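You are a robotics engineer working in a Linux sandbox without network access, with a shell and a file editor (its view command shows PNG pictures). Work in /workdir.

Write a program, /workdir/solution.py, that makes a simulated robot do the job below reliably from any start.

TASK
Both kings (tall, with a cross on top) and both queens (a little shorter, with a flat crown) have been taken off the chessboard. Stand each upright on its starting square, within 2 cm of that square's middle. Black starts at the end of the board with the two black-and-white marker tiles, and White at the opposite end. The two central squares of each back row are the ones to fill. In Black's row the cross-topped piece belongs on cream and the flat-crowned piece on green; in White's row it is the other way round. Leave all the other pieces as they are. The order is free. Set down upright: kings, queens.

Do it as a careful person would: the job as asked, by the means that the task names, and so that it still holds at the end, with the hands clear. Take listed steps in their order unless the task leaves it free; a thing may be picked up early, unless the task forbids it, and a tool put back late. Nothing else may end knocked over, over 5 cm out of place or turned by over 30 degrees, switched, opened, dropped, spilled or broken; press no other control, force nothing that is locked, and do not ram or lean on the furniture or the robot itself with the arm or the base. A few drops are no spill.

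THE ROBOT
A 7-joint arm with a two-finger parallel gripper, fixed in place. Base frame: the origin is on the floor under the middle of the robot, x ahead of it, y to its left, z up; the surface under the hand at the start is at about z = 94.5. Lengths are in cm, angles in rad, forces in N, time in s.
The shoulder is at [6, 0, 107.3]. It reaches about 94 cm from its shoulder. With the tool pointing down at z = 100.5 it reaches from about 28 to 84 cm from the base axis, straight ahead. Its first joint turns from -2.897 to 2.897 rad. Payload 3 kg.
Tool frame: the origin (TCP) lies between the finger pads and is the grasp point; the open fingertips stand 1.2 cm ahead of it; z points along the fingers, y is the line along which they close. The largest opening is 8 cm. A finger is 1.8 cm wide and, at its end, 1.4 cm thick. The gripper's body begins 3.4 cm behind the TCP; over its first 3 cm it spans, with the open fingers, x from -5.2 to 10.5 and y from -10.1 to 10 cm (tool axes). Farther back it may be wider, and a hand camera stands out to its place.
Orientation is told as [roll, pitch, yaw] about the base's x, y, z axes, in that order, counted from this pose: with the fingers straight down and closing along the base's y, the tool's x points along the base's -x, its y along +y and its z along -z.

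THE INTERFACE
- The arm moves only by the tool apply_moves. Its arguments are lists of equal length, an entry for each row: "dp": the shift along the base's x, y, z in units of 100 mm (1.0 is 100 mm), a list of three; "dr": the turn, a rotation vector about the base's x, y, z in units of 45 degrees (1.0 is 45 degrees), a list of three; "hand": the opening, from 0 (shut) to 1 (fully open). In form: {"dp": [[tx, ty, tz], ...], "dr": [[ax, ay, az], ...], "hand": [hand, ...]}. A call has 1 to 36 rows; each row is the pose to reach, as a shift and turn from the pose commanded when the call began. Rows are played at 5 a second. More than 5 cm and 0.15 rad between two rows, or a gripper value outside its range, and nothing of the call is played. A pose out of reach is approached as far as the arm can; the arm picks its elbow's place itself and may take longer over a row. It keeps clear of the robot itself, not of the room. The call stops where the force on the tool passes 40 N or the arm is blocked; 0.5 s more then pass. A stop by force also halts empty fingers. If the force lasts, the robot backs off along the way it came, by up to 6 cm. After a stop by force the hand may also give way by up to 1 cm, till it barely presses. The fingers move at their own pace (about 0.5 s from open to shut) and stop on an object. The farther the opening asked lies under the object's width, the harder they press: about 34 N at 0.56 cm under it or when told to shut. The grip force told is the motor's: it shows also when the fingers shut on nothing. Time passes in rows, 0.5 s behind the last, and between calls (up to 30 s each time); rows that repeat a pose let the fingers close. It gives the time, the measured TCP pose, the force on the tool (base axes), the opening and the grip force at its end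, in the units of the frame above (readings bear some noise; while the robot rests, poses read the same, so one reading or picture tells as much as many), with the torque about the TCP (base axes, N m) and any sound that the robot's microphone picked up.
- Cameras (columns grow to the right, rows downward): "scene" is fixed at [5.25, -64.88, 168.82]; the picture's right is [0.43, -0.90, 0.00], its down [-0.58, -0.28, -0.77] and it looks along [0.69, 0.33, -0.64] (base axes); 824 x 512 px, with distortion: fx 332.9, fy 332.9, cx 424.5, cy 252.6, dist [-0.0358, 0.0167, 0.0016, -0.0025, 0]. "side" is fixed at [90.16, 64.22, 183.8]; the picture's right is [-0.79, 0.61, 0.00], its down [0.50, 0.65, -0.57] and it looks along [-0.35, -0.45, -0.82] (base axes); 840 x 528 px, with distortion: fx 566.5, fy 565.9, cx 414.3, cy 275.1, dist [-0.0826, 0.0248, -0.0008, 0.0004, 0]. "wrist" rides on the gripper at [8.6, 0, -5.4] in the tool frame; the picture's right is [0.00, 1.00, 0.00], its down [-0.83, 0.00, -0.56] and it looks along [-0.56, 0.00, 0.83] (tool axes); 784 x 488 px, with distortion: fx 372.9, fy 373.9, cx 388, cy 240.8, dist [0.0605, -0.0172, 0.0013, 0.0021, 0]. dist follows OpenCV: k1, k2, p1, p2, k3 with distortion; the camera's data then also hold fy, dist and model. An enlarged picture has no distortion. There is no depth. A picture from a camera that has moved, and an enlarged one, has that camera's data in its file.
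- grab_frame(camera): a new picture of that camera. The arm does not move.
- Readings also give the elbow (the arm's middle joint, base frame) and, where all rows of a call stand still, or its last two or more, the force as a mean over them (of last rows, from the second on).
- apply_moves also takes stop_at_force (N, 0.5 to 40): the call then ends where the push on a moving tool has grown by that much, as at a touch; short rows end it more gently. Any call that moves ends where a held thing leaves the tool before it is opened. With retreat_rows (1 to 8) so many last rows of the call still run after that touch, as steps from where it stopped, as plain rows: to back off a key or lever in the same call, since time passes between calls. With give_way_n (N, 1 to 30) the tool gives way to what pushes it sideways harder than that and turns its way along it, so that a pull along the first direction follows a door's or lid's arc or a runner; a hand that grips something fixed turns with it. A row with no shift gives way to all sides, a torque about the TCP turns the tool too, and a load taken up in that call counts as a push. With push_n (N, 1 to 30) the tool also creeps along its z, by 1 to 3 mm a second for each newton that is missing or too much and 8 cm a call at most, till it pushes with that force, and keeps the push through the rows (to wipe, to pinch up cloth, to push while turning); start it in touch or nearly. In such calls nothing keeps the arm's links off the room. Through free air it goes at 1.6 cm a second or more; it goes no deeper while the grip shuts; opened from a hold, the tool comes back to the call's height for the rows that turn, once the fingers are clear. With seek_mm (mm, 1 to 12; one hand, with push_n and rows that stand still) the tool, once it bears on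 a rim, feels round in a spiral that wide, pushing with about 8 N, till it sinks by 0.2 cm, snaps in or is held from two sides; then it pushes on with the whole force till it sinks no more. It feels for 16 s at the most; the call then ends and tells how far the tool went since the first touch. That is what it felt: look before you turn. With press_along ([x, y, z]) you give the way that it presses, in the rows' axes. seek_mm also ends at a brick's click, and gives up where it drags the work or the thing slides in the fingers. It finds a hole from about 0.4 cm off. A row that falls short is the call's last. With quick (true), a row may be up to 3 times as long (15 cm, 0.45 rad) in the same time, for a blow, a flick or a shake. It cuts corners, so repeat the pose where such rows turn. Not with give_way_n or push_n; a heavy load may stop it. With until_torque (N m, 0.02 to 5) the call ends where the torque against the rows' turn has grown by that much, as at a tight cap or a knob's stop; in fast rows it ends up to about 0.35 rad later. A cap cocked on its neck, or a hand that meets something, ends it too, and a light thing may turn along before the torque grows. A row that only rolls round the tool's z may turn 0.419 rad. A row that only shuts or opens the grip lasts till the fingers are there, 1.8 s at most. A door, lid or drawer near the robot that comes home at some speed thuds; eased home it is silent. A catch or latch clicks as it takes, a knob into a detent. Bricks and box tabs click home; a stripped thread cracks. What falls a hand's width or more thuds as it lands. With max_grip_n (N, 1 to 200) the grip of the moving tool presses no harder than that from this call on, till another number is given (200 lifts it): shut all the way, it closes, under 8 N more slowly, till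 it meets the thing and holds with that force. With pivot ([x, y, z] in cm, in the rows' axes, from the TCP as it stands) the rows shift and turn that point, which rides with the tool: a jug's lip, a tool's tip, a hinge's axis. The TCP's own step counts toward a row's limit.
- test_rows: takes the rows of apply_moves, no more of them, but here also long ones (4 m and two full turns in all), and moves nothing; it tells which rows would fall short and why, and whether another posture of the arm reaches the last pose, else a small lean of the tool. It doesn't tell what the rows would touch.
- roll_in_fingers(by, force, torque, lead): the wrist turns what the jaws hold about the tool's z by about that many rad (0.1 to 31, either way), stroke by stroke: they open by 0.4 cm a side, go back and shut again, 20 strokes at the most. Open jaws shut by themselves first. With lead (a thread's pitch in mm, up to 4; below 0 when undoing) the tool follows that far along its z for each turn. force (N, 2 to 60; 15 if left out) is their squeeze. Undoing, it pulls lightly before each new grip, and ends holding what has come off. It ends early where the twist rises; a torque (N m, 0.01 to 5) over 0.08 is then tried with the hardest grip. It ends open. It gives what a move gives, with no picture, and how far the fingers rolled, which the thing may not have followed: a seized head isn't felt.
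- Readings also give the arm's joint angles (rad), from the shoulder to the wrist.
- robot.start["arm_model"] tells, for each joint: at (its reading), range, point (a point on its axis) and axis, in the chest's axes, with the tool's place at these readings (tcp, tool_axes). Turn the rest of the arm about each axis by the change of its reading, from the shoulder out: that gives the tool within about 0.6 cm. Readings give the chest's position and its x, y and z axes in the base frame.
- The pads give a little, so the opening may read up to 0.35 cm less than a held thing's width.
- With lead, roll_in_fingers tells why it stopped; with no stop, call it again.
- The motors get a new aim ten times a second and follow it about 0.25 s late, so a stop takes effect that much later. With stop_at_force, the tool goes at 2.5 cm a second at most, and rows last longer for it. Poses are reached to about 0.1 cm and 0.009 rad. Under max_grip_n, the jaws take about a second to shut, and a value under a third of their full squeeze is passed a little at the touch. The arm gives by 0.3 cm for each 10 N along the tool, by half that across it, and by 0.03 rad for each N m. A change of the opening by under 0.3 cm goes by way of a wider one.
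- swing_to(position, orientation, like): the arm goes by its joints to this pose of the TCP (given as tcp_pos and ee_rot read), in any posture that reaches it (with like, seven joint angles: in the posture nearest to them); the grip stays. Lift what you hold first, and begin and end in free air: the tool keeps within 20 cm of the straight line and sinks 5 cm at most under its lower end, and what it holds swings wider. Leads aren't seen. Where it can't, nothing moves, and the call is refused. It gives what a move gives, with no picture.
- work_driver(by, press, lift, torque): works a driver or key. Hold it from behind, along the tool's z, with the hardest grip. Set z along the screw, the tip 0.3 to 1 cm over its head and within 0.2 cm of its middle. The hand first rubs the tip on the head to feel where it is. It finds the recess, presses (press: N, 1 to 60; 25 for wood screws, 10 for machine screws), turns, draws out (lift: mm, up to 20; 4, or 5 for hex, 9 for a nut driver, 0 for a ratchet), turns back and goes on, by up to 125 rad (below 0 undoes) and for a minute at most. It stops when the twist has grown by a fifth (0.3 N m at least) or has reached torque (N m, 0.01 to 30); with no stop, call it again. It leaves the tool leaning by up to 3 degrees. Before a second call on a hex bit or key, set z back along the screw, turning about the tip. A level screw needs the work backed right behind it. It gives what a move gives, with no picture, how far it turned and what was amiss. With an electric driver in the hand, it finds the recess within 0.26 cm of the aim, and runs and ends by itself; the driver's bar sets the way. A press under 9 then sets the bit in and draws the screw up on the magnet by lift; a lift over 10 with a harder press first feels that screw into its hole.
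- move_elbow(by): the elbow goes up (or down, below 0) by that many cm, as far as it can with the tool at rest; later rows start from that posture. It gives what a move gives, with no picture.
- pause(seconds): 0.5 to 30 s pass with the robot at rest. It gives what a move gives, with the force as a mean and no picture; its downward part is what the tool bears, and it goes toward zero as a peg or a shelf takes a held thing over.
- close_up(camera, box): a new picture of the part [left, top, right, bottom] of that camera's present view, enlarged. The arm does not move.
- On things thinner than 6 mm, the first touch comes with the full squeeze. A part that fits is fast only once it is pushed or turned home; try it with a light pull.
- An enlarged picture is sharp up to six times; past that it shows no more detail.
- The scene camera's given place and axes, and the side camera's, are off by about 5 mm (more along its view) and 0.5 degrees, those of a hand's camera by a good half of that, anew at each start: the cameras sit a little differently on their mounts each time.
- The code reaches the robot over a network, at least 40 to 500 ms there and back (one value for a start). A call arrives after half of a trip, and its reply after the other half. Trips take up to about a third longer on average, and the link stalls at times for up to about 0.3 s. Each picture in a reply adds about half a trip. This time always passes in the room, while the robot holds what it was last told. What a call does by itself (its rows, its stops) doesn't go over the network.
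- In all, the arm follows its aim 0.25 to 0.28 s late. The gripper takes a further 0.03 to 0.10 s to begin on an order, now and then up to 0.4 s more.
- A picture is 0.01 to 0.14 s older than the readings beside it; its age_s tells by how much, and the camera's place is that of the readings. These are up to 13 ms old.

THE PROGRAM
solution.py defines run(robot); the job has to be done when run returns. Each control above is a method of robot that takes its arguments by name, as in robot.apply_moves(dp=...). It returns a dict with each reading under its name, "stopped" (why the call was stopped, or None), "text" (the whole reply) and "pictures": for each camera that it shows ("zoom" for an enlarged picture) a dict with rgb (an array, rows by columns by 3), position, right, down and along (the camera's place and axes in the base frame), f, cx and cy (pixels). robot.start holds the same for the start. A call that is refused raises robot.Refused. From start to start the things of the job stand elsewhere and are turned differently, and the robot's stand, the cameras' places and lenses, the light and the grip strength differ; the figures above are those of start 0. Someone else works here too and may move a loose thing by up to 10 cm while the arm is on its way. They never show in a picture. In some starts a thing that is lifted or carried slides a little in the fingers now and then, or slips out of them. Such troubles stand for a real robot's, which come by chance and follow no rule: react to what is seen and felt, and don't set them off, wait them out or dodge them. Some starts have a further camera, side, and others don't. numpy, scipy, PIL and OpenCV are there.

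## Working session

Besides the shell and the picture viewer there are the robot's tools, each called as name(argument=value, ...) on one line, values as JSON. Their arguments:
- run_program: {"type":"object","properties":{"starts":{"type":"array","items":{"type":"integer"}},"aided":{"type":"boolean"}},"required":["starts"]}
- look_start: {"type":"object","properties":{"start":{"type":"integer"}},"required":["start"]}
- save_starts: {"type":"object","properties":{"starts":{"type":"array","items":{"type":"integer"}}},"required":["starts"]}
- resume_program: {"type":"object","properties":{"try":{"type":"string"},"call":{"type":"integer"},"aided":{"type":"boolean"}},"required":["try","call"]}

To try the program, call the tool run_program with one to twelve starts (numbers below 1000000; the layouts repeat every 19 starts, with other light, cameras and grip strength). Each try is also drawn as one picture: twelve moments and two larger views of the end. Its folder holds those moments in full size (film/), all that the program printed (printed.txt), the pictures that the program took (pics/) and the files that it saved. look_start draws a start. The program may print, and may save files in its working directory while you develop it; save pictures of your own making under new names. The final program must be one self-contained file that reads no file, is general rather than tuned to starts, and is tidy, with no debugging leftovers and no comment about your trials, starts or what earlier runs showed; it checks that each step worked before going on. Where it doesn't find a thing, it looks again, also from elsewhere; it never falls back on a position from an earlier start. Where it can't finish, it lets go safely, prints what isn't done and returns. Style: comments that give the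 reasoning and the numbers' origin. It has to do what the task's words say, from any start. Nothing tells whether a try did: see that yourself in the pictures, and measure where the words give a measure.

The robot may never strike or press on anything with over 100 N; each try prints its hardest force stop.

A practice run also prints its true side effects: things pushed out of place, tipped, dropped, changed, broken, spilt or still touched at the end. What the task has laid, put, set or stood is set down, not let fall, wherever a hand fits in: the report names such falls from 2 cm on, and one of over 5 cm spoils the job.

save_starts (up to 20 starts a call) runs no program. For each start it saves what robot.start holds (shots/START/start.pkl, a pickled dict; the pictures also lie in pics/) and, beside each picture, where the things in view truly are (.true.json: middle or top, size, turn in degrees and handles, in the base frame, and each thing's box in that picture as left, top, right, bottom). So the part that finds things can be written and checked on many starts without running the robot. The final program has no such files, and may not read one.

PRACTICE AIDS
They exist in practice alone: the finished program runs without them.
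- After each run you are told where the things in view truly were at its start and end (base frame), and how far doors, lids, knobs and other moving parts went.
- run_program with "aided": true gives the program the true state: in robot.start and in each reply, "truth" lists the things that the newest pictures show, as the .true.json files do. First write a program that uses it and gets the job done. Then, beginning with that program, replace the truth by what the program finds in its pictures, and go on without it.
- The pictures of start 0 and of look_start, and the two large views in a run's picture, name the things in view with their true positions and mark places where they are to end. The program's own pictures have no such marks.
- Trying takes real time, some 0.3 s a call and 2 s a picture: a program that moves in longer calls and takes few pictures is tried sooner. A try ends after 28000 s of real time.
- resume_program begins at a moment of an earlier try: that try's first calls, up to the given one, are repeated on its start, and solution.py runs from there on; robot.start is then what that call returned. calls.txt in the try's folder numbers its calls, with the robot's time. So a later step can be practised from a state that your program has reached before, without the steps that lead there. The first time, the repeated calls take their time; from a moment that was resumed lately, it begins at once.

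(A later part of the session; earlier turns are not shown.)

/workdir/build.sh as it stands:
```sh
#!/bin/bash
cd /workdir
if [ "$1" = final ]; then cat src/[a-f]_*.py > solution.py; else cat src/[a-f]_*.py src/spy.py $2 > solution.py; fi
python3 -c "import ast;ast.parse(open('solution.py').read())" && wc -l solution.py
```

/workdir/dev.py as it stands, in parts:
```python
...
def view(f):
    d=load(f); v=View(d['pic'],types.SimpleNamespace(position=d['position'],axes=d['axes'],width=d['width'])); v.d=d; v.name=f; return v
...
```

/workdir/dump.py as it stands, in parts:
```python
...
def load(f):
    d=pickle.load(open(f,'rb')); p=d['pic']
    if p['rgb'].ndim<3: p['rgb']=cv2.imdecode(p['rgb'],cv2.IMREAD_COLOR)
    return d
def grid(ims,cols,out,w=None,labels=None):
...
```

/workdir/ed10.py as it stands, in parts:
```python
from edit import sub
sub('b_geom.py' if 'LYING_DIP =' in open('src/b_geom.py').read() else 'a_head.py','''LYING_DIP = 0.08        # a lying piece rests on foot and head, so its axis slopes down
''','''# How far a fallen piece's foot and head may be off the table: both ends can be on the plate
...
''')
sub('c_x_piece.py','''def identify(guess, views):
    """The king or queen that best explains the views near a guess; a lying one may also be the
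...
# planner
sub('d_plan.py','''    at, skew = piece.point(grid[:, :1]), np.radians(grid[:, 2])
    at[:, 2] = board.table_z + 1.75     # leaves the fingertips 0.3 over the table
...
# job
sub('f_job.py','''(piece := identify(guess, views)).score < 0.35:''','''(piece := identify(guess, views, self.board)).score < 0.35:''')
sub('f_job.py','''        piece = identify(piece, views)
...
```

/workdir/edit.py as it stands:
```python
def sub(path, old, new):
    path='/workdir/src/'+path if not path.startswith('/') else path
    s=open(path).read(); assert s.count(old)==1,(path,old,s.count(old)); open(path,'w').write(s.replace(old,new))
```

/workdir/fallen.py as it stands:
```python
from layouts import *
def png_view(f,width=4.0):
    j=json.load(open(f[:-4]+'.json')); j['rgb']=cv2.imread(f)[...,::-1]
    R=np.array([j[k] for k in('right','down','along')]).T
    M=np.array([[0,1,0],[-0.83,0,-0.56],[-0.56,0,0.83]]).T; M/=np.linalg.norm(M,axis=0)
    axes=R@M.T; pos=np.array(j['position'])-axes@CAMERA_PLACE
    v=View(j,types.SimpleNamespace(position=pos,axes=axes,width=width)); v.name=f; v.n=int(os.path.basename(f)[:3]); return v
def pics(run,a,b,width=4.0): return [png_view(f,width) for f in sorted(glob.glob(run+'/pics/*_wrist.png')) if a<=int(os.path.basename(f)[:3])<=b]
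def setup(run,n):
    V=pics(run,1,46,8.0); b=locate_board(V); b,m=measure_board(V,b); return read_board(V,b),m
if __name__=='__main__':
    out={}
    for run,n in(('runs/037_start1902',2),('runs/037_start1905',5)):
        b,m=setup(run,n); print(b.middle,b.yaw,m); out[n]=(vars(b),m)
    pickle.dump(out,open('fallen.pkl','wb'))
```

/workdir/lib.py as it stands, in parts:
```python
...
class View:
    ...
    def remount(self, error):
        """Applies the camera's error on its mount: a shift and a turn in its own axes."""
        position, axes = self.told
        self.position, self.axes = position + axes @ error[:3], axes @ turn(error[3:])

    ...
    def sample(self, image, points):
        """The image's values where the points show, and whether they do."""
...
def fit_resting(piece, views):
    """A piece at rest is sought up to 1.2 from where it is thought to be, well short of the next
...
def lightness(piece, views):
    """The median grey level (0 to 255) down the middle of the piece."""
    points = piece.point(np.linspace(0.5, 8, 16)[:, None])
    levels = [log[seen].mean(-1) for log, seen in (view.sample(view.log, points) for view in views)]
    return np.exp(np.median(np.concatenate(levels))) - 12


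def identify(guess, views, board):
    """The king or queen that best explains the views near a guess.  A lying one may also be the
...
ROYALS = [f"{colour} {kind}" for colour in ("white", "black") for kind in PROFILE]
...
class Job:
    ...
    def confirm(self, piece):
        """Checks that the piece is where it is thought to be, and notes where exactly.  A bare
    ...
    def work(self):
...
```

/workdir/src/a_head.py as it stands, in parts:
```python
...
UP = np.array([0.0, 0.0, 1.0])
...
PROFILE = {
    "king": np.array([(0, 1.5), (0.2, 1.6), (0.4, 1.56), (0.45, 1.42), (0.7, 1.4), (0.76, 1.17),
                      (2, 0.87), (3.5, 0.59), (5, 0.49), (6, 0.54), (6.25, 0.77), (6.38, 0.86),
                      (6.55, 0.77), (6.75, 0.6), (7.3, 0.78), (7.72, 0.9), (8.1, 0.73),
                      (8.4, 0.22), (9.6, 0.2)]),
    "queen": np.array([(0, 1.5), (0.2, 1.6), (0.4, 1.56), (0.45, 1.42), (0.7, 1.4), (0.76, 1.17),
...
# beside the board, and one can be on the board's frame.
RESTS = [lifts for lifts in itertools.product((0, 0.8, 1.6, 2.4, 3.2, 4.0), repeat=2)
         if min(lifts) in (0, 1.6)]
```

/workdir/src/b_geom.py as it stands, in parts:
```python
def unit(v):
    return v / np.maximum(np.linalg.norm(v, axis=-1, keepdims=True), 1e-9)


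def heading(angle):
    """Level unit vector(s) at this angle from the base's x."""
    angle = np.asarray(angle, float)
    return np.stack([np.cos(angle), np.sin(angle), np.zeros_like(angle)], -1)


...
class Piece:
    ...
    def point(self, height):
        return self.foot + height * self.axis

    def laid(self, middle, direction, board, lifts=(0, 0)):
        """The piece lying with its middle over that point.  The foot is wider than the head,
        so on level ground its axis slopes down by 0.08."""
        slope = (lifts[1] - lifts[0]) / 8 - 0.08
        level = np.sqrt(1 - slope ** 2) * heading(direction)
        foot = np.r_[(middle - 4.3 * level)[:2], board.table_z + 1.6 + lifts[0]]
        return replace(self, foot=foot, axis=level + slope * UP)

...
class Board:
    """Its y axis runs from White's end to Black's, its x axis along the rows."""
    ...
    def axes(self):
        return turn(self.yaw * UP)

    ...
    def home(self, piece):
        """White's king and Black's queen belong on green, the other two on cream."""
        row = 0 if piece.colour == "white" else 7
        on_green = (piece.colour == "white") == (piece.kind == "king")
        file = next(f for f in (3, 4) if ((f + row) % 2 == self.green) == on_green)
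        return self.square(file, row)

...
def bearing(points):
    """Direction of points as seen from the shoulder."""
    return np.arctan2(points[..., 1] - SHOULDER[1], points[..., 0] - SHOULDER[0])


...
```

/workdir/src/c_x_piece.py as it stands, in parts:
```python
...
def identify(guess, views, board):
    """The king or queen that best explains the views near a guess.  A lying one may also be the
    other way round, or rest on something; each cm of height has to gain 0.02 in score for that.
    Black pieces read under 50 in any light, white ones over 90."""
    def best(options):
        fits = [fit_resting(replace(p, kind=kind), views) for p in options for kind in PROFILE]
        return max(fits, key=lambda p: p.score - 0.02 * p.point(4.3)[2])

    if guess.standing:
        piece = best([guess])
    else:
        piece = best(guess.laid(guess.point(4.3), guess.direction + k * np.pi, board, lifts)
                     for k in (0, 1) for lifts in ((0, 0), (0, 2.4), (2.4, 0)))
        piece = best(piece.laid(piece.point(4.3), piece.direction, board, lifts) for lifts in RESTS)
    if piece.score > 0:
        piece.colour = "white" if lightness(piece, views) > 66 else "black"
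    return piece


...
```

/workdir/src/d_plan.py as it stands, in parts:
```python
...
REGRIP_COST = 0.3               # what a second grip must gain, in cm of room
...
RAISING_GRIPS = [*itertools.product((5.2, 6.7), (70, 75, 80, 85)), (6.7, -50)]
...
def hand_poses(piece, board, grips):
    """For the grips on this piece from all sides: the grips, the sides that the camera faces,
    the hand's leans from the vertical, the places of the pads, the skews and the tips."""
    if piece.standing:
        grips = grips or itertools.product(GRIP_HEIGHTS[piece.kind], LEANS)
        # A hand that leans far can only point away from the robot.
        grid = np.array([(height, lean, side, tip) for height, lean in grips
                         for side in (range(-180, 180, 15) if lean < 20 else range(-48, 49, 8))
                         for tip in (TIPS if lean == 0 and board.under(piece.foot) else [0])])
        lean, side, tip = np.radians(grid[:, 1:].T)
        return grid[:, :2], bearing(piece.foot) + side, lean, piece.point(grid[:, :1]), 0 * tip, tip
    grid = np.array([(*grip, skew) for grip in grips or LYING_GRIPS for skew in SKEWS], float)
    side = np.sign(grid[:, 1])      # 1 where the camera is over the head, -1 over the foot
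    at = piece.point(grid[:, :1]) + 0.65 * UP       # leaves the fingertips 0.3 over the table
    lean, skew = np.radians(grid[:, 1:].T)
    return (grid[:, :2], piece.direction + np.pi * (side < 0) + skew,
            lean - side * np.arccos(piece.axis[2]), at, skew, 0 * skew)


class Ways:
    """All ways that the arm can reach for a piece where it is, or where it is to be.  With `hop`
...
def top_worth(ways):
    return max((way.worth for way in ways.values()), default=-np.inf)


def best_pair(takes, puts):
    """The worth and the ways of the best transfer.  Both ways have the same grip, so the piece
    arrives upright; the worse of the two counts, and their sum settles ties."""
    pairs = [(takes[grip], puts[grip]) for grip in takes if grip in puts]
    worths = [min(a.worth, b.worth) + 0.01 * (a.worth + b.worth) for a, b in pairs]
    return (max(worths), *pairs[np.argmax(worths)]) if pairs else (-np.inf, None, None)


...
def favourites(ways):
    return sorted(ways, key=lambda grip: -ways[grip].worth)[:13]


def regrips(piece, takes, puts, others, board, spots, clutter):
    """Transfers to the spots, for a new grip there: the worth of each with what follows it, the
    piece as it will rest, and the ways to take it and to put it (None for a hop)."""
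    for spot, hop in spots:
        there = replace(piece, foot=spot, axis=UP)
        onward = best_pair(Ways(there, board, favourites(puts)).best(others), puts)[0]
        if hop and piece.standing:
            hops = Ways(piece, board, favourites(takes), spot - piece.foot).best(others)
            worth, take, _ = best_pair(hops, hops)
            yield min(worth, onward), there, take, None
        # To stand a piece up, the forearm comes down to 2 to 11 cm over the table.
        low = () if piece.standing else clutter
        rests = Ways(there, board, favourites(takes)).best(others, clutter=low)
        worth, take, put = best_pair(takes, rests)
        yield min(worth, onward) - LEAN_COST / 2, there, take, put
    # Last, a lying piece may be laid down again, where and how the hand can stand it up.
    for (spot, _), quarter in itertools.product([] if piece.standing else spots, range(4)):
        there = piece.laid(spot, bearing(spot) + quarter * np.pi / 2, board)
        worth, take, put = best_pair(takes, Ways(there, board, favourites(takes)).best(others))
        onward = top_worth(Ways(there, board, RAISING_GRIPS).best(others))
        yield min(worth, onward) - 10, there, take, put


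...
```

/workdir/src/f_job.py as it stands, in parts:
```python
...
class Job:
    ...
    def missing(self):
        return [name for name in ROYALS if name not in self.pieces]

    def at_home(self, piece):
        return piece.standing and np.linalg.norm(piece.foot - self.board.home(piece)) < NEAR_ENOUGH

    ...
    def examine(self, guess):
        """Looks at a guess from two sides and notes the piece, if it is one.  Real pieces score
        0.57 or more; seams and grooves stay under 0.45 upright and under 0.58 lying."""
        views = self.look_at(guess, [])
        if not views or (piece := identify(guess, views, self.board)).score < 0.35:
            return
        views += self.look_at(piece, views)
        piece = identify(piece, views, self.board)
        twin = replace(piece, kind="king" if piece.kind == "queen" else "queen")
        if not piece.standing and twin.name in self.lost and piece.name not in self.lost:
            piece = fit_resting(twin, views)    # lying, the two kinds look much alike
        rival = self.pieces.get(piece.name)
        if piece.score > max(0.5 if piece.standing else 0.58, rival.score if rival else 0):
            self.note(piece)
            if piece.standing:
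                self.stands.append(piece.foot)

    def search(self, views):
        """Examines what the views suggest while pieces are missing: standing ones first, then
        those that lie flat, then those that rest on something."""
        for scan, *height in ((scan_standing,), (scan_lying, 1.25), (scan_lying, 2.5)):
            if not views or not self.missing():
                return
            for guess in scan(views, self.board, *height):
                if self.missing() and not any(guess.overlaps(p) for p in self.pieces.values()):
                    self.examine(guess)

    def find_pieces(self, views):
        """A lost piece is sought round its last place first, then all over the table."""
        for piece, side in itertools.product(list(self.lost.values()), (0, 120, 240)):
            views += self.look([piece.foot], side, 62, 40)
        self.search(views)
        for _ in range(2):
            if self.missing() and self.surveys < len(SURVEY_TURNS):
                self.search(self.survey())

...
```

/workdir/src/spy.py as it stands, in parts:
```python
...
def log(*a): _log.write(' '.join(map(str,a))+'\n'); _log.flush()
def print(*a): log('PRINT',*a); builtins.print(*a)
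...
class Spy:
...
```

```bash
cd /workdir && cat > t28.py <<'EOF'
from fallen import *
import re
D=pickle.load(open('fallen.pkl','rb'))
def aim(v,z): return v.position+v.axes[:,2]*(z-v.position[2])/v.axes[2,2]
def cases():
    seen=[]
    for run in sorted(glob.glob('runs/02[689]_*')+glob.glob('runs/030_*')):
        if not os.path.exists(run+'/log.txt'): continue
        for l in open(run+'/log.txt'):
            m=re.match(r'\s+examine s(\d+) \[(.*?)\] lying',l)
            if not m: continue
            n=int(m[1]); foot=np.array(eval(m[2])); fs=[f'{run}/s{k:03d}_examine.pkl' for k in (n,n+1)]
            if not os.path.exists(fs[0]): continue
            V=[view(f) for f in fs if os.path.exists(f)]; d=V[0].d
            for v in V: v.remount(d['mount'])
            b=Board(**d['board']); mid=aim(V[0],95.75)
            if len(V)<2 or np.linalg.norm(aim(V[1],95.75)-mid)>3: continue
            if any(r==run.split('_')[1] and np.linalg.norm(mid-x)<2.5 for r,x in seen): continue
            seen.append((run.split('_')[1],mid))
            dirn=np.arctan2(*(mid-foot)[1::-1]); g=Piece('','king').laid(foot+4.3*heading(dirn),dirn,b)
            C=[t for t in d['truth']+V[1].d['truth'] if t['name'] in('chess king','chess queen') and np.linalg.norm((t['centre']-mid)[:2])<3]
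            yield f'{run[5:]}/{n}',g,V,b,C[0] if C else None
if __name__=='__main__':
    k=int(sys.argv[1]); out=[]
    for i,(name,g,V,b,t) in enumerate(cases()):
        if i%2!=k: continue
        p=identify(g,V,b); out.append((name,vars(p),[v.name for v in V],t))
        print(name,p.name,p.point(4.3),round(p.axis[2],2),round(p.score,2),t and (t['name'],t['tilt']),flush=True)
        pickle.dump(out,open(f'/tmp/ly{k}.pkl','wb'))
EOF
export OMP_NUM_THREADS=1; (timeout 560 python3 t28.py 0 > /tmp/a.txt & timeout 560 python3 t28.py 1 > /tmp/b.txt; wait); cat /tmp/a.txt /tmp/b.txt | wc -l; cat /tmp/a.txt /tmp/b.txt | grep -v None | cut -c1-120; cat /tmp/a.txt /tmp/b.txt | grep None | awk '{print $(NF-1), $0}' | sort -rn | head -12 | cut -c1-110
```

```text
65
026_start34/42 white queen [ 84.66 -17.49  96.12] -0.18 0.72 ('chess queen', 94)
026_start34/78 white queen [65.07 13.75 96.18] 0.02 0.87 ('chess queen', 94)
026_start34/107 white king [77.48  8.9  95.75] -0.08 0.78 ('chess king', 95)
028_start14/23 black queen [89.38  7.07 95.79] -0.08 0.8 ('chess queen', 94)
028_start15/28 black king [69.42 23.96 95.75] -0.08 0.73 ('chess king', 95)
028_start16/23 white king [66.74 -2.46 95.76] -0.08 0.89 ('chess king', 95)
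028_start17/23 black queen [ 81.84 -25.63  95.66] -0.08 0.85 ('chess queen', 94)
028_start18/21 white queen [38.8   4.74 95.73] -0.08 0.93 ('chess queen', 94)
028_start5/24 black king [ 52.82 -66.44  95.84] -0.08 0.78 ('chess king', 95)
028_start5/79 black queen [ 59.85 -51.63  95.84] -0.08 0.87 ('chess queen', 94)
029_start16/66 white king [68.84 -3.71 95.77] -0.08 0.9 ('chess king', 95)
030_start3/90 black queen [73.63 -6.71 95.82] -0.08 0.63 ('chess queen', 94)
026_start34/60 white queen [55.74 -4.38 96.18] 0.02 0.91 ('chess queen', 94)
026_start34/90 white king [71.43 17.3  95.75] -0.08 0.86 ('chess king', 95)
028_start14/21 black king [82.61  4.13 95.79] -0.08 0.76 ('chess king', 95)
028_start15/22 black queen [76.11 -3.11 95.75] -0.08 0.78 ('chess queen', 94)
028_start16/21 white queen [ 40.64 -16.54  96.13] -0.18 0.88 ('chess queen', 94)
028_start17/25 white queen [47.78 -1.03 95.66] -0.08 0.93 ('chess queen', 94)
028_start18/23 black king [85.59 14.15 95.73] -0.08 0.77 ('chess king', 95)
028_start5/26 black queen [ 63.48 -55.01  95.84] -0.08 0.89 ('chess queen', 94)
029_start16/38 white queen [ 49.09 -20.77  96.2 ] 0.02 0.9 ('chess queen', 94)
029_start5/88  king [80.9  51.63 95.79] -0.08 0.0 ('chess king', 95)
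0.55 026_start34/245 black king [37.58 34.36 96.18] 0.02 0.55 None
0.55 026_start34/242 white king [32.98 40.36 97.35] -0.08 0.55 None
0.5 028_start16/92 black king [20.41 89.05 96.19] 0.02 0.5 None
0.49 028_start5/30 white king [65.87 67.8  95.84] -0.08 0.49 None
0.48 028_start16/98 black king [12.72 75.06 97.79] 0.02 0.48 None
0.48 028_start16/71 white queen [64.74 20.65 97.79] 0.02 0.48 None
0.47 028_start16/250 black king [29.81 19.33 96.62] 0.12 0.47 None
0.47 026_start34/247 white king [ 64.62 -66.36  96.12] -0.18 0.47 None
0.46 028_start16/64 white king [64.61 18.07 98.22] 0.12 0.46 None
0.45 026_start34/158 white king [ 12.55 -38.83  96.18] 0.02 0.45 None
0.45 026_start34/155 white king [ 13.56 -39.62  96.18] 0.02 0.45 None
0.44 028_start5/32 white king [73.21 57.32 96.27] 0.02 0.44 None
numpy/_core/fromnumeric.py:3860: RuntimeWarning: Mean of empty slice.
  return _methods._mean(a, axis=axis, dtype=dtype,
numpy/_core/_methods.py:144: RuntimeWarning: invalid value encountered in divide
  ret = ret.dtype.type(ret / rcount)
```

```bash
cd /workdir && cat > t29.py <<'EOF'
from fallen import *
D=pickle.load(open('fallen.pkl','rb'))
def contrast(p,views):
    h=np.linspace(0.4,8,20); r=np.interp(h,*PROFILE[p.kind].T); out=[]
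    for v in views:
        a=unit(np.cross(p.axis,p.foot-v.position))
        pts=p.point(h[:,None])[None]+np.array([-r-0.7,-r/2,r/2,r+0.7])[...,None]*a
        l,s=v.sample(v.log,pts); l=l.mean(-1)
        d=np.median([l[1]-l[0],l[2]-l[3]],axis=1); out.append(d)
    return np.array(out)
rows=[]
for k in (0,1):
    for name,p,fs,t in pickle.load(open(f'/tmp/ly{k}.pkl','rb')):
        p=Piece(**p); V=[view(f) for f in fs]; [v.remount(v.d['mount']) for v in V]; b=Board(**V[0].d['board'])
        if p.score<0.4: continue
        flat=fit_resting(p.laid(p.point(4.3),p.direction,b),V)
        rows.append((bool(t),p.score,f"{name} {p.name} s={p.score:.2f} flat={flat.score:.2f} z={p.point(4.3)[2]-b.table_z:.1f} L={lightness(p,V):.0f} c={contrast(p,V).ravel()}"))
b=Board(**D[2][0])
for ex in [(226,229),(252,254),(372,374),(374,377)]:
    E=pics('runs/037_start1902',*ex); [v.remount(D[2][1]) for v in E]
    p=fit_resting(Piece('black','king').laid(np.array([80.4,16,0]),1.36,b,(0,1.6)),E); flat=fit_resting(p.laid(p.point(4.3),p.direction,b),E)
    p2=fit_resting(Piece('black','king').laid(np.array([80.4,16,0]),1.36,b,(0,2.0)),E)
    rows.append((True,p.score,f"1902 {ex} s={p.score:.2f} {p2.score:.2f} flat={flat.score:.2f} L={lightness(p,E):.0f} c={contrast(p,E).ravel()}"))
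for r in sorted(rows,key=lambda r:(r[0],r[1])): print('T' if r[0] else 'f',r[2])
EOF
python3 t29.py
```

```text
f 026_start34/121 white king s=0.40 flat=0.34 z=3.6 L=77 c=[-1.13 -0.62  0.15 -0.76]
f 028_start16/190 white queen s=0.41 flat=0.40 z=1.3 L=129 c=[0.55 0.14 0.73 0.13]
f 028_start16/61 black king s=0.41 flat=0.38 z=2.1 L=44 c=[-0.13 -0.64 -0.09 -0.68]
f 028_start16/153 black king s=0.41 flat=0.41 z=1.3 L=56 c=[-0.26 -0.92 -0.54 -0.15]
f 026_start34/160 white king s=0.42 flat=0.42 z=1.3 L=196 c=[ 1.09 -0.1   0.66  0.03]
f 028_start15/24 white king s=0.43 flat=0.46 z=1.7 L=126 c=[-0.33  1.08 -0.01  0.59]
f 028_start5/32 white king s=0.44 flat=0.43 z=1.7 L=139 c=[0.25 0.65 0.82 0.44]
f 028_start15/26 white king s=0.44 flat=0.46 z=1.3 L=131 c=[ 0.9  -0.27  0.74  0.12]
f 028_start16/100 black king s=0.44 flat=0.44 z=1.7 L=60 c=[-0.03 -0.41 -0.1  -0.69]
f 026_start34/213 white queen s=0.44 flat=0.44 z=1.3 L=108 c=[-0.47 -0.45 -0.47 -0.2 ]
f 026_start34/153 white king s=0.44 flat=0.45 z=1.6 L=185 c=[ 1.41 -0.13  0.76  0.13]
f 028_start5/28 white king s=0.44 flat=0.51 z=2.0 L=77 c=[-0.36 -0.11  0.22  0.49]
f 026_start34/155 white king s=0.45 flat=0.42 z=1.7 L=175 c=[-0.15  1.19  0.    0.59]
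f 026_start34/158 white king s=0.45 flat=0.47 z=1.7 L=191 c=[-0.27  1.36 -0.    0.59]
f 028_start16/64 white king s=0.46 flat=0.44 z=3.7 L=67 c=[-0.11 -0.37  0.41 -0.47]
f 026_start34/247 white king s=0.47 flat=0.45 z=1.6 L=172 c=[1.52 0.43 0.33 0.37]
f 028_start16/250 black king s=0.47 flat=0.47 z=2.1 L=58 c=[ 0.44  0.4  -0.26 -0.72]
f 028_start16/98 black king s=0.48 flat=0.38 z=3.3 L=36 c=[-0.78 -0.56  0.53  0.03]
f 028_start16/71 white queen s=0.48 flat=0.45 z=3.3 L=75 c=[-0.59 -0.13 -0.14  0.06]
f 028_start5/30 white king s=0.49 flat=0.49 z=1.3 L=70 c=[-0.5  -0.16 -0.59 -0.22]
f 028_start16/92 black king s=0.50 flat=0.47 z=1.7 L=53 c=[-0.2  -0.41 -0.34 -0.4 ]
f 026_start34/242 white king s=0.55 flat=0.45 z=2.9 L=81 c=[ 0.41 -0.74  0.58  0.39]
f 026_start34/245 black king s=0.55 flat=0.54 z=1.7 L=41 c=[-0.71 -0.47 -0.94 -0.41]
T 1902 (252, 254) s=0.52 0.54 flat=0.39 L=38 c=[-0.54 -0.44 -0.37 -0.43]
T 1902 (372, 374) s=0.57 0.63 flat=0.46 L=35 c=[-0.54 -0.45 -1.04 -1.24]
T 1902 (226, 229) s=0.57 0.64 flat=0.47 L=35 c=[-0.54 -0.42 -0.99 -1.25]
T 1902 (374, 377) s=0.60 0.63 flat=0.46 L=36 c=[-1.08 -1.23 -0.63 -0.73]
T 030_start3/90 black queen s=0.63 flat=0.62 z=1.3 L=38 c=[-0.5  -0.28 -0.32 -0.41]
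T 026_start34/42 white queen s=0.72 flat=0.72 z=1.6 L=239 c=[0.32 0.5  0.55 0.63]
T 028_start15/28 black king s=0.73 flat=0.73 z=1.3 L=33 c=[-1.13 -1.16 -0.77 -0.48]
T 028_start14/21 black king s=0.76 flat=0.76 z=1.3 L=27 c=[-0.73 -0.65 -0.54 -0.62]
T 028_start18/23 black king s=0.77 flat=0.77 z=1.3 L=37 c=[-0.47 -0.6  -1.2  -0.77]
T 028_start5/24 black king s=0.78 flat=0.78 z=1.3 L=43 c=[-0.66 -0.55 -0.71 -0.51]
T 028_start15/22 black queen s=0.78 flat=0.78 z=1.3 L=35 c=[-0.55 -0.96 -0.62 -0.98]
T 026_start34/107 white king s=0.78 flat=0.78 z=1.3 L=228 c=[0.73 0.35 0.51 0.41]
T 028_start14/23 black queen s=0.80 flat=0.81 z=1.3 L=29 c=[-0.52 -0.66 -0.91 -0.93]
T 028_start17/23 black queen s=0.85 flat=0.85 z=1.3 L=36 c=[-0.73 -0.88 -0.58 -0.36]
T 026_start34/90 white king s=0.86 flat=0.87 z=1.3 L=242 c=[0.39 0.55 0.71 0.83]
T 028_start5/79 black queen s=0.87 flat=0.87 z=1.3 L=39 c=[-0.75 -0.78 -0.55 -0.82]
T 026_start34/78 white queen s=0.87 flat=0.84 z=1.7 L=244 c=[0.36 0.48 0.58 0.93]
T 028_start16/21 white queen s=0.88 flat=0.85 z=1.6 L=183 c=[0.7  0.53 1.08 1.03]
T 028_start5/26 black queen s=0.89 flat=0.89 z=1.3 L=38 c=[-0.8  -0.69 -0.8  -0.76]
T 028_start16/23 white king s=0.89 flat=0.89 z=1.3 L=166 c=[0.97 0.79 1.13 1.11]
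T 029_start16/66 white king s=0.90 flat=0.90 z=1.3 L=177 c=[0.87 0.86 1.18 1.09]
T 029_start16/38 white queen s=0.90 flat=0.87 z=1.7 L=183 c=[0.63 0.64 1.1  1.03]
T 026_start34/60 white queen s=0.91 flat=0.89 z=1.7 L=224 c=[0.72 0.84 0.65 0.89]
T 028_start17/25 white queen s=0.93 flat=0.93 z=1.3 L=210 c=[0.93 1.02 1.23 1.02]
T 028_start18/21 white queen s=0.93 flat=0.93 z=1.3 L=225 c=[0.87 0.96 1.27 1.02]
```

```bash
cd /workdir && cat > ed11.py <<'EOF'
from edit import sub
f='b_geom.py' if 'RESTS =' in open('src/b_geom.py').read() else 'a_head.py'
sub(f,'''RESTS = [lifts for lifts in itertools.product((0, 0.8, 1.6, 2.4, 3.2, 4.0), repeat=2)
         if min(lifts) in (0, 1.6)]
''','''RESTS = [ends for ends in itertools.product(np.arange(9) / 2, repeat=2) if min(ends) in (0, 1.5)]
''')
sub('c_x_piece.py','''    other way round, or rest on something; each cm of height has to gain 0.02 in score for that.
    Black pieces read under 50 in any light, white ones over 90."""
    def best(options):
        fits = [fit_resting(replace(p, kind=kind), views) for p in options for kind in kinds]''' if 0 else '''    other way round, or rest on something; each cm of height has to gain 0.02 in score for that.
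''','''    other way round, or rest on something; that gains it 0.1 in score, and 0.03 at most if not.
''')
sub('c_x_piece.py','''p.score - 0.02 * p.point(4.3)[2])''','''p.score - 0.06 * (p.point(4.3)[2] > board.table_z + 1.4))''')
sub('c_x_piece.py','''        piece = best(guess.laid(guess.point(4.3), guess.direction + k * np.pi, board, lifts)
                     for k in (0, 1) for lifts in ((0, 0), (0, 2.4), (2.4, 0)))
        piece = best(piece.laid(piece.point(4.3), piece.direction, board, lifts) for lifts in RESTS)
    if piece.score > 0:
''','''        piece = best(guess.laid(guess.point(4.3), guess.direction + k * np.pi, board, ends)
                     for k in (0, 1) for ends in ((0, 0), (0, 2.5), (2.5, 0)))
    if not guess.standing and len(views) > 1:       # it takes two views to tell heights well
        piece = best(piece.laid(piece.point(4.3), piece.direction, board, ends) for ends in RESTS)
    if piece.score > 0.3:
''')
sub('b_geom.py','''    def laid(self, middle, direction, board, lifts=(0, 0)):
        """The piece lying with its middle over that point.  The foot is wider than the head,
        so on level ground its axis slopes down by 0.08."""
        slope = (lifts[1] - lifts[0]) / 8 - 0.08
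        level = np.sqrt(1 - slope ** 2) * heading(direction)
        foot = np.r_[(middle - 4.3 * level)[:2], board.table_z + 1.6 + lifts[0]]
''','''    def laid(self, middle, direction, board, ends=(0, 0)):
        """The piece lying with its middle over that point, and its foot and head so far off the
        table.  The foot is wider than the head, so on level ground its axis slopes by 0.08."""
        slope = (ends[1] - ends[0]) / 8 - 0.08
        level = np.sqrt(1 - slope ** 2) * heading(direction)
        foot = np.r_[(middle - 4.3 * level)[:2], board.table_z + 1.6 + ends[0]]
''')
sub('d_plan.py','''    at = piece.point(grid[:, :1]) + 0.65 * UP       # leaves the fingertips 0.3 over the table
''','''    # The fingertips go about 1 past the axis, but stay 0.3 over the table.
    at = piece.point(grid[:, :1])
    at[:, 2] = np.maximum(at[:, 2] + 0.4, board.table_z + 1.75)
''')
sub('f_job.py','''    def at_home(self, piece):
''','''    def unsure(self):
        """Whether a piece is missing, or lies with a score that clutter comes near to."""
        return self.missing() or any(not p.standing and p.score < 0.6 for p in self.pieces.values())

    def at_home(self, piece):
''')
sub('f_job.py','''        """Looks at a guess from two sides and notes the piece, if it is one.  Real pieces score
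        0.57 or more; seams and grooves stay under 0.45 upright and under 0.58 lying."""
''','''        """Looks at a guess from two sides and notes the piece, if it is one.  Real pieces score
        0.54 or more; seams and grooves stay under 0.45 upright, and seldom pass 0.5 lying."""
''')
sub('f_job.py','''        if piece.score > max(0.5 if piece.standing else 0.58, rival.score if rival else 0):
''','''        if rival and (self.at_home(rival) or rival.score > piece.score):
            return
        if piece.score > (0.5 if piece.standing else 0.52):
''')
sub('f_job.py','''            if not views or not self.missing():
''','''            if not views or not self.unsure():
''')
sub('f_job.py','''                if self.missing() and not any(guess''','''                if self.unsure() and not any(guess''')
sub('f_job.py','''            if self.missing() and self.surveys <''','''            if self.unsure() and self.surveys <''')
sub('f_job.py','''while pieces are missing: standing ones first, then
        those that lie flat, then those that rest on something."""''','''till all pieces are known: standing ones first, then
        those that lie flat, then those that rest on something."""''')
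EOF
python3 ed11.py && python3 t27.py
```

```text
2 (226, 229) 1 black queen [ 0.68 -0.   -1.23] [ 0.29  0.95 -0.08] 0.55 1.0s
2 (226, 229) 2 black king [ 0.11 -0.01 -0.02] [0.18 0.97 0.17] 0.63 10.9s
2 (252, 254) 1 black queen [ 0.77 -0.02 -1.23] [ 0.31  0.95 -0.08] 0.65 1.0s
2 (252, 254) 2 black king [ 0.1  -0.01 -0.02] [0.18 0.97 0.17] 0.55 11.2s
2 (372, 374) 1 black queen [ 0.74 -0.06 -1.23] [ 0.3   0.95 -0.08] 0.56 1.0s
2 (372, 374) 2 black king [ 0.09  0.02 -0.02] [0.18 0.97 0.17] 0.62 11.9s
    [  5.2 -90. ] 1.41 [80.55 16.86 97.34] [ 0.03  0.17 -0.99]
    [ 5.2 95. ] 1.39 [80.55 16.86 97.34] [ 0.05  0.25 -0.97]
    [  5.2 115. ] 1.19 [80.55 16.86 97.34] [ 0.1   0.56 -0.82]
    [  5.2 -60. ] 0.61 [80.55 16.86 97.34] [ 0.2  -0.28 -0.94]
    [ 5.2 70. ] 0.55 [80.55 16.86 97.34] [ 0.1  -0.15 -0.98]
    [  6.7 -50. ] 0.47 [80.82 18.31 97.6 ] [ 0.29 -0.41 -0.86]
PLAN 10 (array([57.99, -0.99, 94.46]), array([0., 0., 1.]), (np.float64(5.2), np.float64(70.0)), np.float64(0.5514650908038621), np.float64(0.6902260941812027)) 7.579759359359741
5 (181, 183) 1 black king [ 0.06  0.06 -0.06] [-0.16  0.96  0.23] 0.79 1.2s
5 (181, 183) 2 black king [ 0.04  0.07 -0.05] [-0.16  0.96  0.23] 0.78 11.1s
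    [  5.2 -90. ] 0.35 [ 57.19 -37.79  97.73] [ 0.14  0.19 -0.97]
PLAN 10 (array([ 15.01, -35.12,  96.12]), array([ 0.93,  0.36, -0.08]), (np.float64(5.2), np.float64(-90.0)), np.float64(0.3520205714192757), np.float64(1.4843689021305293)) 4.809285402297974
```

```bash
cd /workdir && sed -n '118,150p' runs/037_start1905/calls.txt | awk '{printf "%s:%s:%s ",$1,$2,substr($4,1,1)}'; cat > src/x_resume.py <<'EOF'
class Resumed(DevJob):
    def find_board(s):
        at=s.arm.position.copy(); first=s.board is None; v=super().find_board()
        if first:
            for name in ROYALS:
                p=Piece(*name.split()); p.foot=s.board.home(p); s.confirm(p)
            s.lost={'black king':Piece('black','king',np.r_[at[:2],94.5])}
            s.stands=[np.array(x) for x in STANDS[s.board.middle[1]>0]]
        return v
STANDS={True:[(60,-20,94.5),(62,-12,94.5),(90,-10,94.5)],False:[(30,-30,94.5),(25,-35,94.5),(63,-60,94.5)]}
def run(robot):
    job=Resumed(Spy(robot)); job.work(); log('END',job.at(),job.shots)
EOF
./build.sh dev src/x_resume.py
```

```text
118:256.0:g 119:259.9:s 120:260.1:g 121:271.4:s 122:273.6:a 123:273.8:g 124:277.2:a 125:278.2:a 126:281.4:a 127:284.2:a 128:285.9:a 129:287.9:a 130:290.3:s 131:290.6:g 132:293.8:s 133:294.1:g 134:296.7:s 135:297.0:g 136:301.6:s 137:301.9:g 138:304.0:s 139:304.2:g 140:308.5:s 141:308.8:g 142:315.2:s 143:315.5:g 144:327.5:s 145:329.6:s 146:329.8:g 147:332.1:s 148:333.8:s 149:334.0:g 150:337.8:s 1578 solution.py
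```

resume_program(try="runs/037_start1902", call=157, aided=true)

```text
start 1902: the program ran to its end; ended at 668 s after 132 calls; force stops 0; side effects: none; picture: runs/040_start1902/film.png
truly, at the start (base frame, cm): chess king middle [99.6, 3.6, 99.3], turned -89.0 degrees; square e8 top [49.3, 42.8, 98.1], turned 1.0 degrees; chess queen middle [92.5, 4.5, 98.8], turned -35.0 degrees; square d8 top [45.4, 42.7, 98.1], turned 1.0 degrees; chess king middle [59.0, -21.8, 99.3], turned -81.0 degrees; square e1 top [49.8, 15.3, 98.1], turned 1.0 degrees; chess queen middle [61.6, -16.1, 98.8], turned -173.0 degrees; square d1 top [45.9, 15.2, 98.1], turned 1.0 degrees; chess bishop middle [53.7, 15.4, 102.0], turned 81.0 degrees; chess bishop middle [42.1, 15.2, 102.0], turned -179.0 degrees; chess knight middle [37.8, 15.2, 101.9], turned 150.0 degrees; chess rook middle [61.4, 15.5, 101.7], turned -70.0 degrees; chess pawn middle [53.8, 19.3, 101.1], turned -169.0 degrees; chess rook middle [34.1, 15.0, 101.7], turned -118.0 degrees; chess pawn middle [41.9, 19.1, 101.1], turned -2.0 degrees; chess pawn middle [57.5, 19.3, 101.1], turned 90.0 degrees
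truly, at the end (base frame, cm): chess king middle [49.4, 42.5, 102.9], turned 21.0 degrees; square e8 top [49.3, 42.8, 98.1], turned 1.0 degrees; chess queen middle [45.5, 42.6, 102.4], turned 90.0 degrees; square d8 top [45.4, 42.7, 98.1], turned 1.0 degrees; chess king middle [49.8, 15.2, 102.9], turned -99.0 degrees; square e1 top [49.8, 15.3, 98.1], turned 1.0 degrees; chess queen middle [45.6, 15.3, 102.4], turned 149.0 degrees; square d1 top [45.9, 15.2, 98.1], turned 1.0 degrees; chess pawn middle [41.7, 31.0, 101.1], turned -27.0 degrees; chess pawn middle [45.6, 34.9, 101.1], turned -158.0 degrees; chess knight middle [37.8, 42.4, 101.9], turned -50.0 degrees; chess pawn middle [37.9, 38.6, 101.1], turned -156.0 degrees; chess bishop middle [41.5, 42.7, 102.0], turned -37.0 degrees; chess pawn middle [33.7, 38.5, 101.1], turned -16.0 degrees; chess pawn middle [45.8, 27.1, 101.1], turned -26.0 degrees; chess pawn middle [49.3, 38.7, 101.1], turned -87.0 degrees
truly, parts that move: top drawer slides from 0 (shut) to 300 (open) mm: 0 at the start, 0 to 0 on the way, 0 at the end; clock lever turns from -4 (shut) to 4 (open) degrees: -3.5 at the start, -3.5 to -3.5 on the way, -3.5 at the end; clock start key slides from 0 (shut) to 2 (open) mm: -0 at the start, -0 to -0 on the way, -0 at the end; clock reset key slides from 0 (shut) to 2 (open) mm: -0 at the start, -0 to -0 on the way, -0 at the end; middle drawer slides from 0 (shut) to 300 (open) mm: 0 at the start, 0 to 0 on the way, 0 at the end; emergency stop button slides from 0 (shut) to 6 (open) mm: 0 at the start, 0 to 0 on the way, 0 at the end
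Setback: a swing ended early (the held thing left the tool; the commanded pose is now the measured one).
```

```bash
cd /workdir && grep -vE "^survey" runs/040_start1902/log.txt | cut -c1-190 | tail -42; sed -n '88,112p' runs/037_start1905/calls.txt | awk '{printf "%s:%s:%s ",$1,$2,substr($4,1,1)}'; sed -n '144,175p' runs/037_start1905/calls.txt | awk '{printf "%s:%s:%s ",$1,$2,substr($4,1,1)}'
```

```text
board [47.7, 29.0, 98.1] 1.0 32 #32 t=390.3
  confirm s15 x1 white king [50.0, 15.2, 98.1]  s=0.60 [true king d=[-0.2, -0.0, -0.0] tilt 0]
  confirm s16 x1 white queen [45.8, 15.4, 98.1]  s=0.74 [true queen d=[-0.2, -0.1, 0.0] tilt 0]
  confirm s17 x3 LOST black king [49.4, 42.7, 98.1]  s=0.00 [true queen d=[-3.9, -0.1, -0.5] tilt 0]
  confirm s20 x1 black queen [45.6, 42.7, 98.1]  s=0.87 [true queen d=[-0.1, -0.1, 0.0] tilt 0]
  examine s24 [70.6, 68.7, 94.5]  0.32 ->
  examine s25 [48.7, 87.3, 94.5]  0.32 ->
  examine s26 [36.7, 95.1, 94.5]  0.31 ->
  examine s27 [6.1, -10.5, 94.5]  0.30 ->
  examine s28 [82.2, 11.9, 96.1] lying 0.40 -> black king [82.1, 11.9, 96.1] lying [0.1, 1.0, 0.2] s=0.68 [true king d=[-0.1, 0.0, 0.0] tilt 80]
PLAN black king 77.0 -> [78.0, -1.1, 94.5] 72.0 [6.7, -50.0] [0.5, 0.3] 8.2s #65 t=480.1
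   MOVED 71 apply_moves 513.8 chess king [82.5, 16.7, 96.9] -> [83.6, 16.1, 96.9] tilt 80 tcp [82.77, 18.42, 98.02] [82.76, 18.42, 97.94]
  taken w 2.06 [true king d=[-0.3, -0.9, 0.0] tilt 80] #71 t=513.8
   MOVED 72 apply_moves 517.2 chess king [83.6, 16.1, 96.9] -> [81.2, 19.4, 115.9] tilt 80 tcp [82.76, 18.42, 97.94] [80.26, 21.68, 116.94]
     ! 73 swing_to 520.9 [76.38, -6.93, 116.78] w 0.06 ['heard: thud', 'stopped: the held thing left the tool; the commanded pose is now the measured one']
   MOVED 73 swing_to 520.9 chess king [81.2, 19.4, 115.9] -> [74.7, -17.1, 95.7] tilt 95 tcp [80.26, 21.68, 116.94] [76.38, -6.93, 116.78]
PRINT Setback: a swing ended early (the held thing left the tool; the commanded pose is now the measured one).
  release at None w 0.06 F [0.8, 0.2, 0.3] [true king d=[-1.7, -10.2, -18.6] tilt 95] dq None q4 1.321
  confirm s31 x3 LOST black king [76.4, -6.9, 94.5]  s=0.75 [true king d=[-1.7, -10.2, -3.6] tilt 95]
  examine s37 [77.1, -13.1, 96.1] lying 0.51 -> black king [77.0, -12.8, 96.1] lying [-0.5, -0.9, -0.1] s=0.69 [true king d=[-0.1, -0.0, 0.0] tilt 95]
PLAN black king 72.2 -> [72.9, -12.0, 94.5] 68.0 [6.7, 70.0] [0.9, 0.9] 10.0s #90 t=561.0
  taken w 1.66 [true king d=[-0.0, 0.0, 0.0] tilt 95] #96 t=592.6
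   MOVED 97 apply_moves 596.5 chess king [74.7, -17.1, 95.7] -> [73.2, -20.1, 116.2] tilt 95 tcp [73.89, -18.74, 96.16] [72.34, -21.75, 116.68]
   MOVED 98 swing_to 598.9 chess king [73.2, -20.1, 116.2] -> [69.7, -24.3, 116.2] tilt 38 tcp [72.34, -21.75, 116.68] [69.15, -24.72, 118.0]
  release at [-0.0, -0.1, 0.1] w 1.66 F [0.5, 0.1, 0.1] [true king d=[0.5, -0.4, 0.7] tilt 1] dq [-0.04, 0.0, 0.04, 0.0, 0.0, 0.01, -0.01] q4 2.068
  put [true king d=[-0.0, -0.1, 0.3] tilt 0] #106 t=618.4
  confirm s41 x1 black king [72.9, -12.1, 94.5]  s=0.88 [true king d=[-0.0, -0.0, -0.0] tilt 0]
PLAN black king 68.0 -> [49.4, 42.7, 98.1] 60.9 [6.7, 0.0] [1.6, 0.4] 1.0s #108 t=621.9
  taken w 1.66 [true king d=[-0.1, -0.1, 0.1] tilt 0] #115 t=635.1
  carried 7.9s off [-0.03, -0.1, -0.07] dq [-0.33, 0.01, 0.36, 0.0, -0.06, 0.0, 0.04]
  release at [0.0, -0.2, 0.0] w 1.65 F [0.9, 0.1, 0.0] [true king d=[-0.1, -0.1, 0.8] tilt 0] dq [-0.33, 0.01, 0.36, 0.0, -0.09, 0.01, 0.06] q4 1.868
  put [true king d=[0.0, -0.2, 0.3] tilt 0] #122 t=658.7
  confirm s44 x1 black king [49.4, 42.5, 98.1]  s=0.90 [true king d=[0.0, -0.0, -0.0] tilt 0]
PLAN none #124 t=660.4
  confirm s45 x1 white king [49.9, 15.3, 98.1]  s=0.65 [true king d=[-0.1, -0.1, -0.0] tilt 0]
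  confirm s46 x1 white queen [45.8, 15.4, 98.1]  s=0.73 [true queen d=[-0.2, -0.1, 0.0] tilt 0]
  confirm s47 x1 black queen [45.5, 42.7, 98.1]  s=0.86 [true queen d=[-0.0, -0.1, 0.0] tilt 0]
  confirm s48 x1 black king [49.4, 42.5, 98.1]  s=0.87 [true king d=[-0.0, -0.0, -0.0] tilt 0]
END #132 t=667.6 49
88:188.5:g 89:190.7:s 90:191.0:g 91:193.3:s 92:193.5:g 93:198.1:s 94:200.1:s 95:202.2:s 96:204.2:a 97:204.4:g 98:207.8:a 99:210.4:a 100:214.0:a 101:214.9:s 102:216.4:a 103:220.8:s 104:221.1:g 105:223.9:s 106:224.1:g 107:228.4:s 108:228.7:g 109:231.5:s 110:231.8:g 111:234.2:s 112:234.4:g 144:327.5:s 145:329.6:s 146:329.8:g 147:332.1:s 148:333.8:s 149:334.0:g 150:337.8:s 151:338.1:g 152:342.3:s 153:342.6:g 154:346.3:s 155:346.5:g 156:350.5:s 157:350.8:g 158:354.8:s 159:355.1:g 160:359.5:s 161:359.8:g 162:361.6:s 163:361.8:g 164:363.9:s 165:364.1:g 166:366.2:s 167:366.5:g 168:368.8:s 169:369.1:g 170:371.1:s 171:371.4:g 172:373.8:s 173:374.1:g 174:376.3:s 175:376.6:g 
```

```bash
cd /workdir && cat > ed12.py <<'EOF'
from edit import sub
sub('d_plan.py','''    # Last, a lying piece may be laid down again, where and how the hand can stand it up.
    for (spot, _), quarter in itertools.product([] if piece.standing else spots, range(4)):
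        there = piece.laid(spot, bearing(spot) + quarter * np.pi / 2, board)
        worth, take, put = best_pair(takes, Ways(there, board, favourites(takes)).best(others))
        onward = top_worth(Ways(there, board, RAISING_GRIPS).best(others))
        yield min(worth, onward) - 10, there, take, put
''','''    # A lying piece may also be laid down again, if it is clearly easier to stand up from there.
    here = top_worth({grip: takes[grip] for grip in RAISING_GRIPS if grip in takes})
    for (spot, _), quarter in itertools.product([] if piece.standing else spots, range(4)):
        there = piece.laid(spot, bearing(spot) + quarter * np.pi / 2, board)
        onward = top_worth(Ways(there, board, RAISING_GRIPS).best(others))
        if onward > here + 2 * REGRIP_COST:
            worth, take, put = best_pair(takes, Ways(there, board, favourites(takes)).best(others))
            yield min(worth, onward) - 2 * REGRIP_COST, there, take, put
''')
EOF
python3 ed12.py && ./build.sh dev src/x_resume.py
```

```text
1580 solution.py
```

resume_program(try="runs/037_start1905", call=102, aided=true)

```text
start 1905: the program ran to its end; ended at 3094 s after 836 calls; force stops 0; side effects: black king tipped; chess king was let fall 5 cm into its place; picture: runs/041_start1905/film.png
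truly, at the start (base frame, cm): chess king middle [57.2, -63.8, 99.3], turned 147.0 degrees; square e8 top [81.5, -13.9, 98.1], turned -44.0 degrees; chess queen middle [68.8, -54.3, 98.8], turned 59.0 degrees; square d8 top [78.7, -11.2, 98.1], turned -44.0 degrees; chess king middle [24.2, -36.9, 99.3], turned -65.0 degrees; square e1 top [62.5, -33.7, 98.1], turned -44.0 degrees; chess queen middle [29.8, -28.9, 98.8], turned -137.0 degrees; square d1 top [59.6, -31.0, 98.1], turned -44.0 degrees; chess rook middle [51.2, -22.8, 101.7], turned -163.0 degrees; chess pawn middle [53.9, -19.9, 101.1], turned -119.0 degrees; chess knight middle [53.9, -25.3, 101.9], turned 105.0 degrees; chess pawn middle [56.8, -22.8, 101.1], turned 139.0 degrees; chess bishop middle [56.9, -28.3, 102.0], turned 136.0 degrees; chess pawn middle [59.6, -25.4, 101.1], turned -47.0 degrees; chess pawn middle [67.5, -5.9, 101.1], turned -61.0 degrees; chess pawn middle [67.8, -16.9, 101.1], turned -72.0 degrees
truly, at the end (base frame, cm): chess king middle [38.2, -20.2, 95.7], turned -31.0 degrees; square e8 top [81.5, -13.9, 98.1], turned -44.0 degrees; chess queen middle [78.8, -11.4, 102.4], turned -173.0 degrees; square d8 top [78.7, -11.2, 98.1], turned -44.0 degrees; chess king middle [62.5, -34.2, 103.1], turned -97.0 degrees; square e1 top [62.5, -33.7, 98.1], turned -44.0 degrees; chess queen middle [59.6, -30.9, 102.4], turned 169.0 degrees; square d1 top [59.6, -31.0, 98.1], turned -44.0 degrees; chess knight middle [73.1, -6.0, 101.9], turned -95.0 degrees; chess pawn middle [70.5, -8.7, 101.1], turned 159.0 degrees; chess rook middle [70.2, -2.9, 101.7], turned 45.0 degrees; chess pawn middle [67.5, -5.9, 101.1], turned -61.0 degrees; chess bishop middle [76.0, -8.4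, 102.0], turned -82.0 degrees; chess pawn middle [67.8, -16.9, 101.1], turned -72.0 degrees; chess pawn middle [73.3, -16.8, 101.1], turned 157.0 degrees; chess pawn middle [67.9, -22.5, 101.1], turned -71.0 degrees
truly, parts that move: clock start key slides from 0 (shut) to 2 (open) mm: -0 at the start, -0 to -0 on the way, -0 at the end; clock lever turns from -4 (shut) to 4 (open) degrees: -3.5 at the start, -3.5 to -3.5 on the way, -3.5 at the end; clock reset key slides from 0 (shut) to 2 (open) mm: -0 at the start, -0 to -0 on the way, -0 at the end; pendant start key slides from 0 (shut) to 1 (open) mm: -0 at the start, -0 to -0 on the way, -0 at the end; emergency stop button slides from 0 (shut) to 6 (open) mm: 0 at the start, 0 to 0 on the way, 0 at the end
Setback: a swing ended early (the held thing left the tool; the commanded pose is now the measured one).
Not done: the white king wasn't found.
Not done: the black king wasn't found.
```

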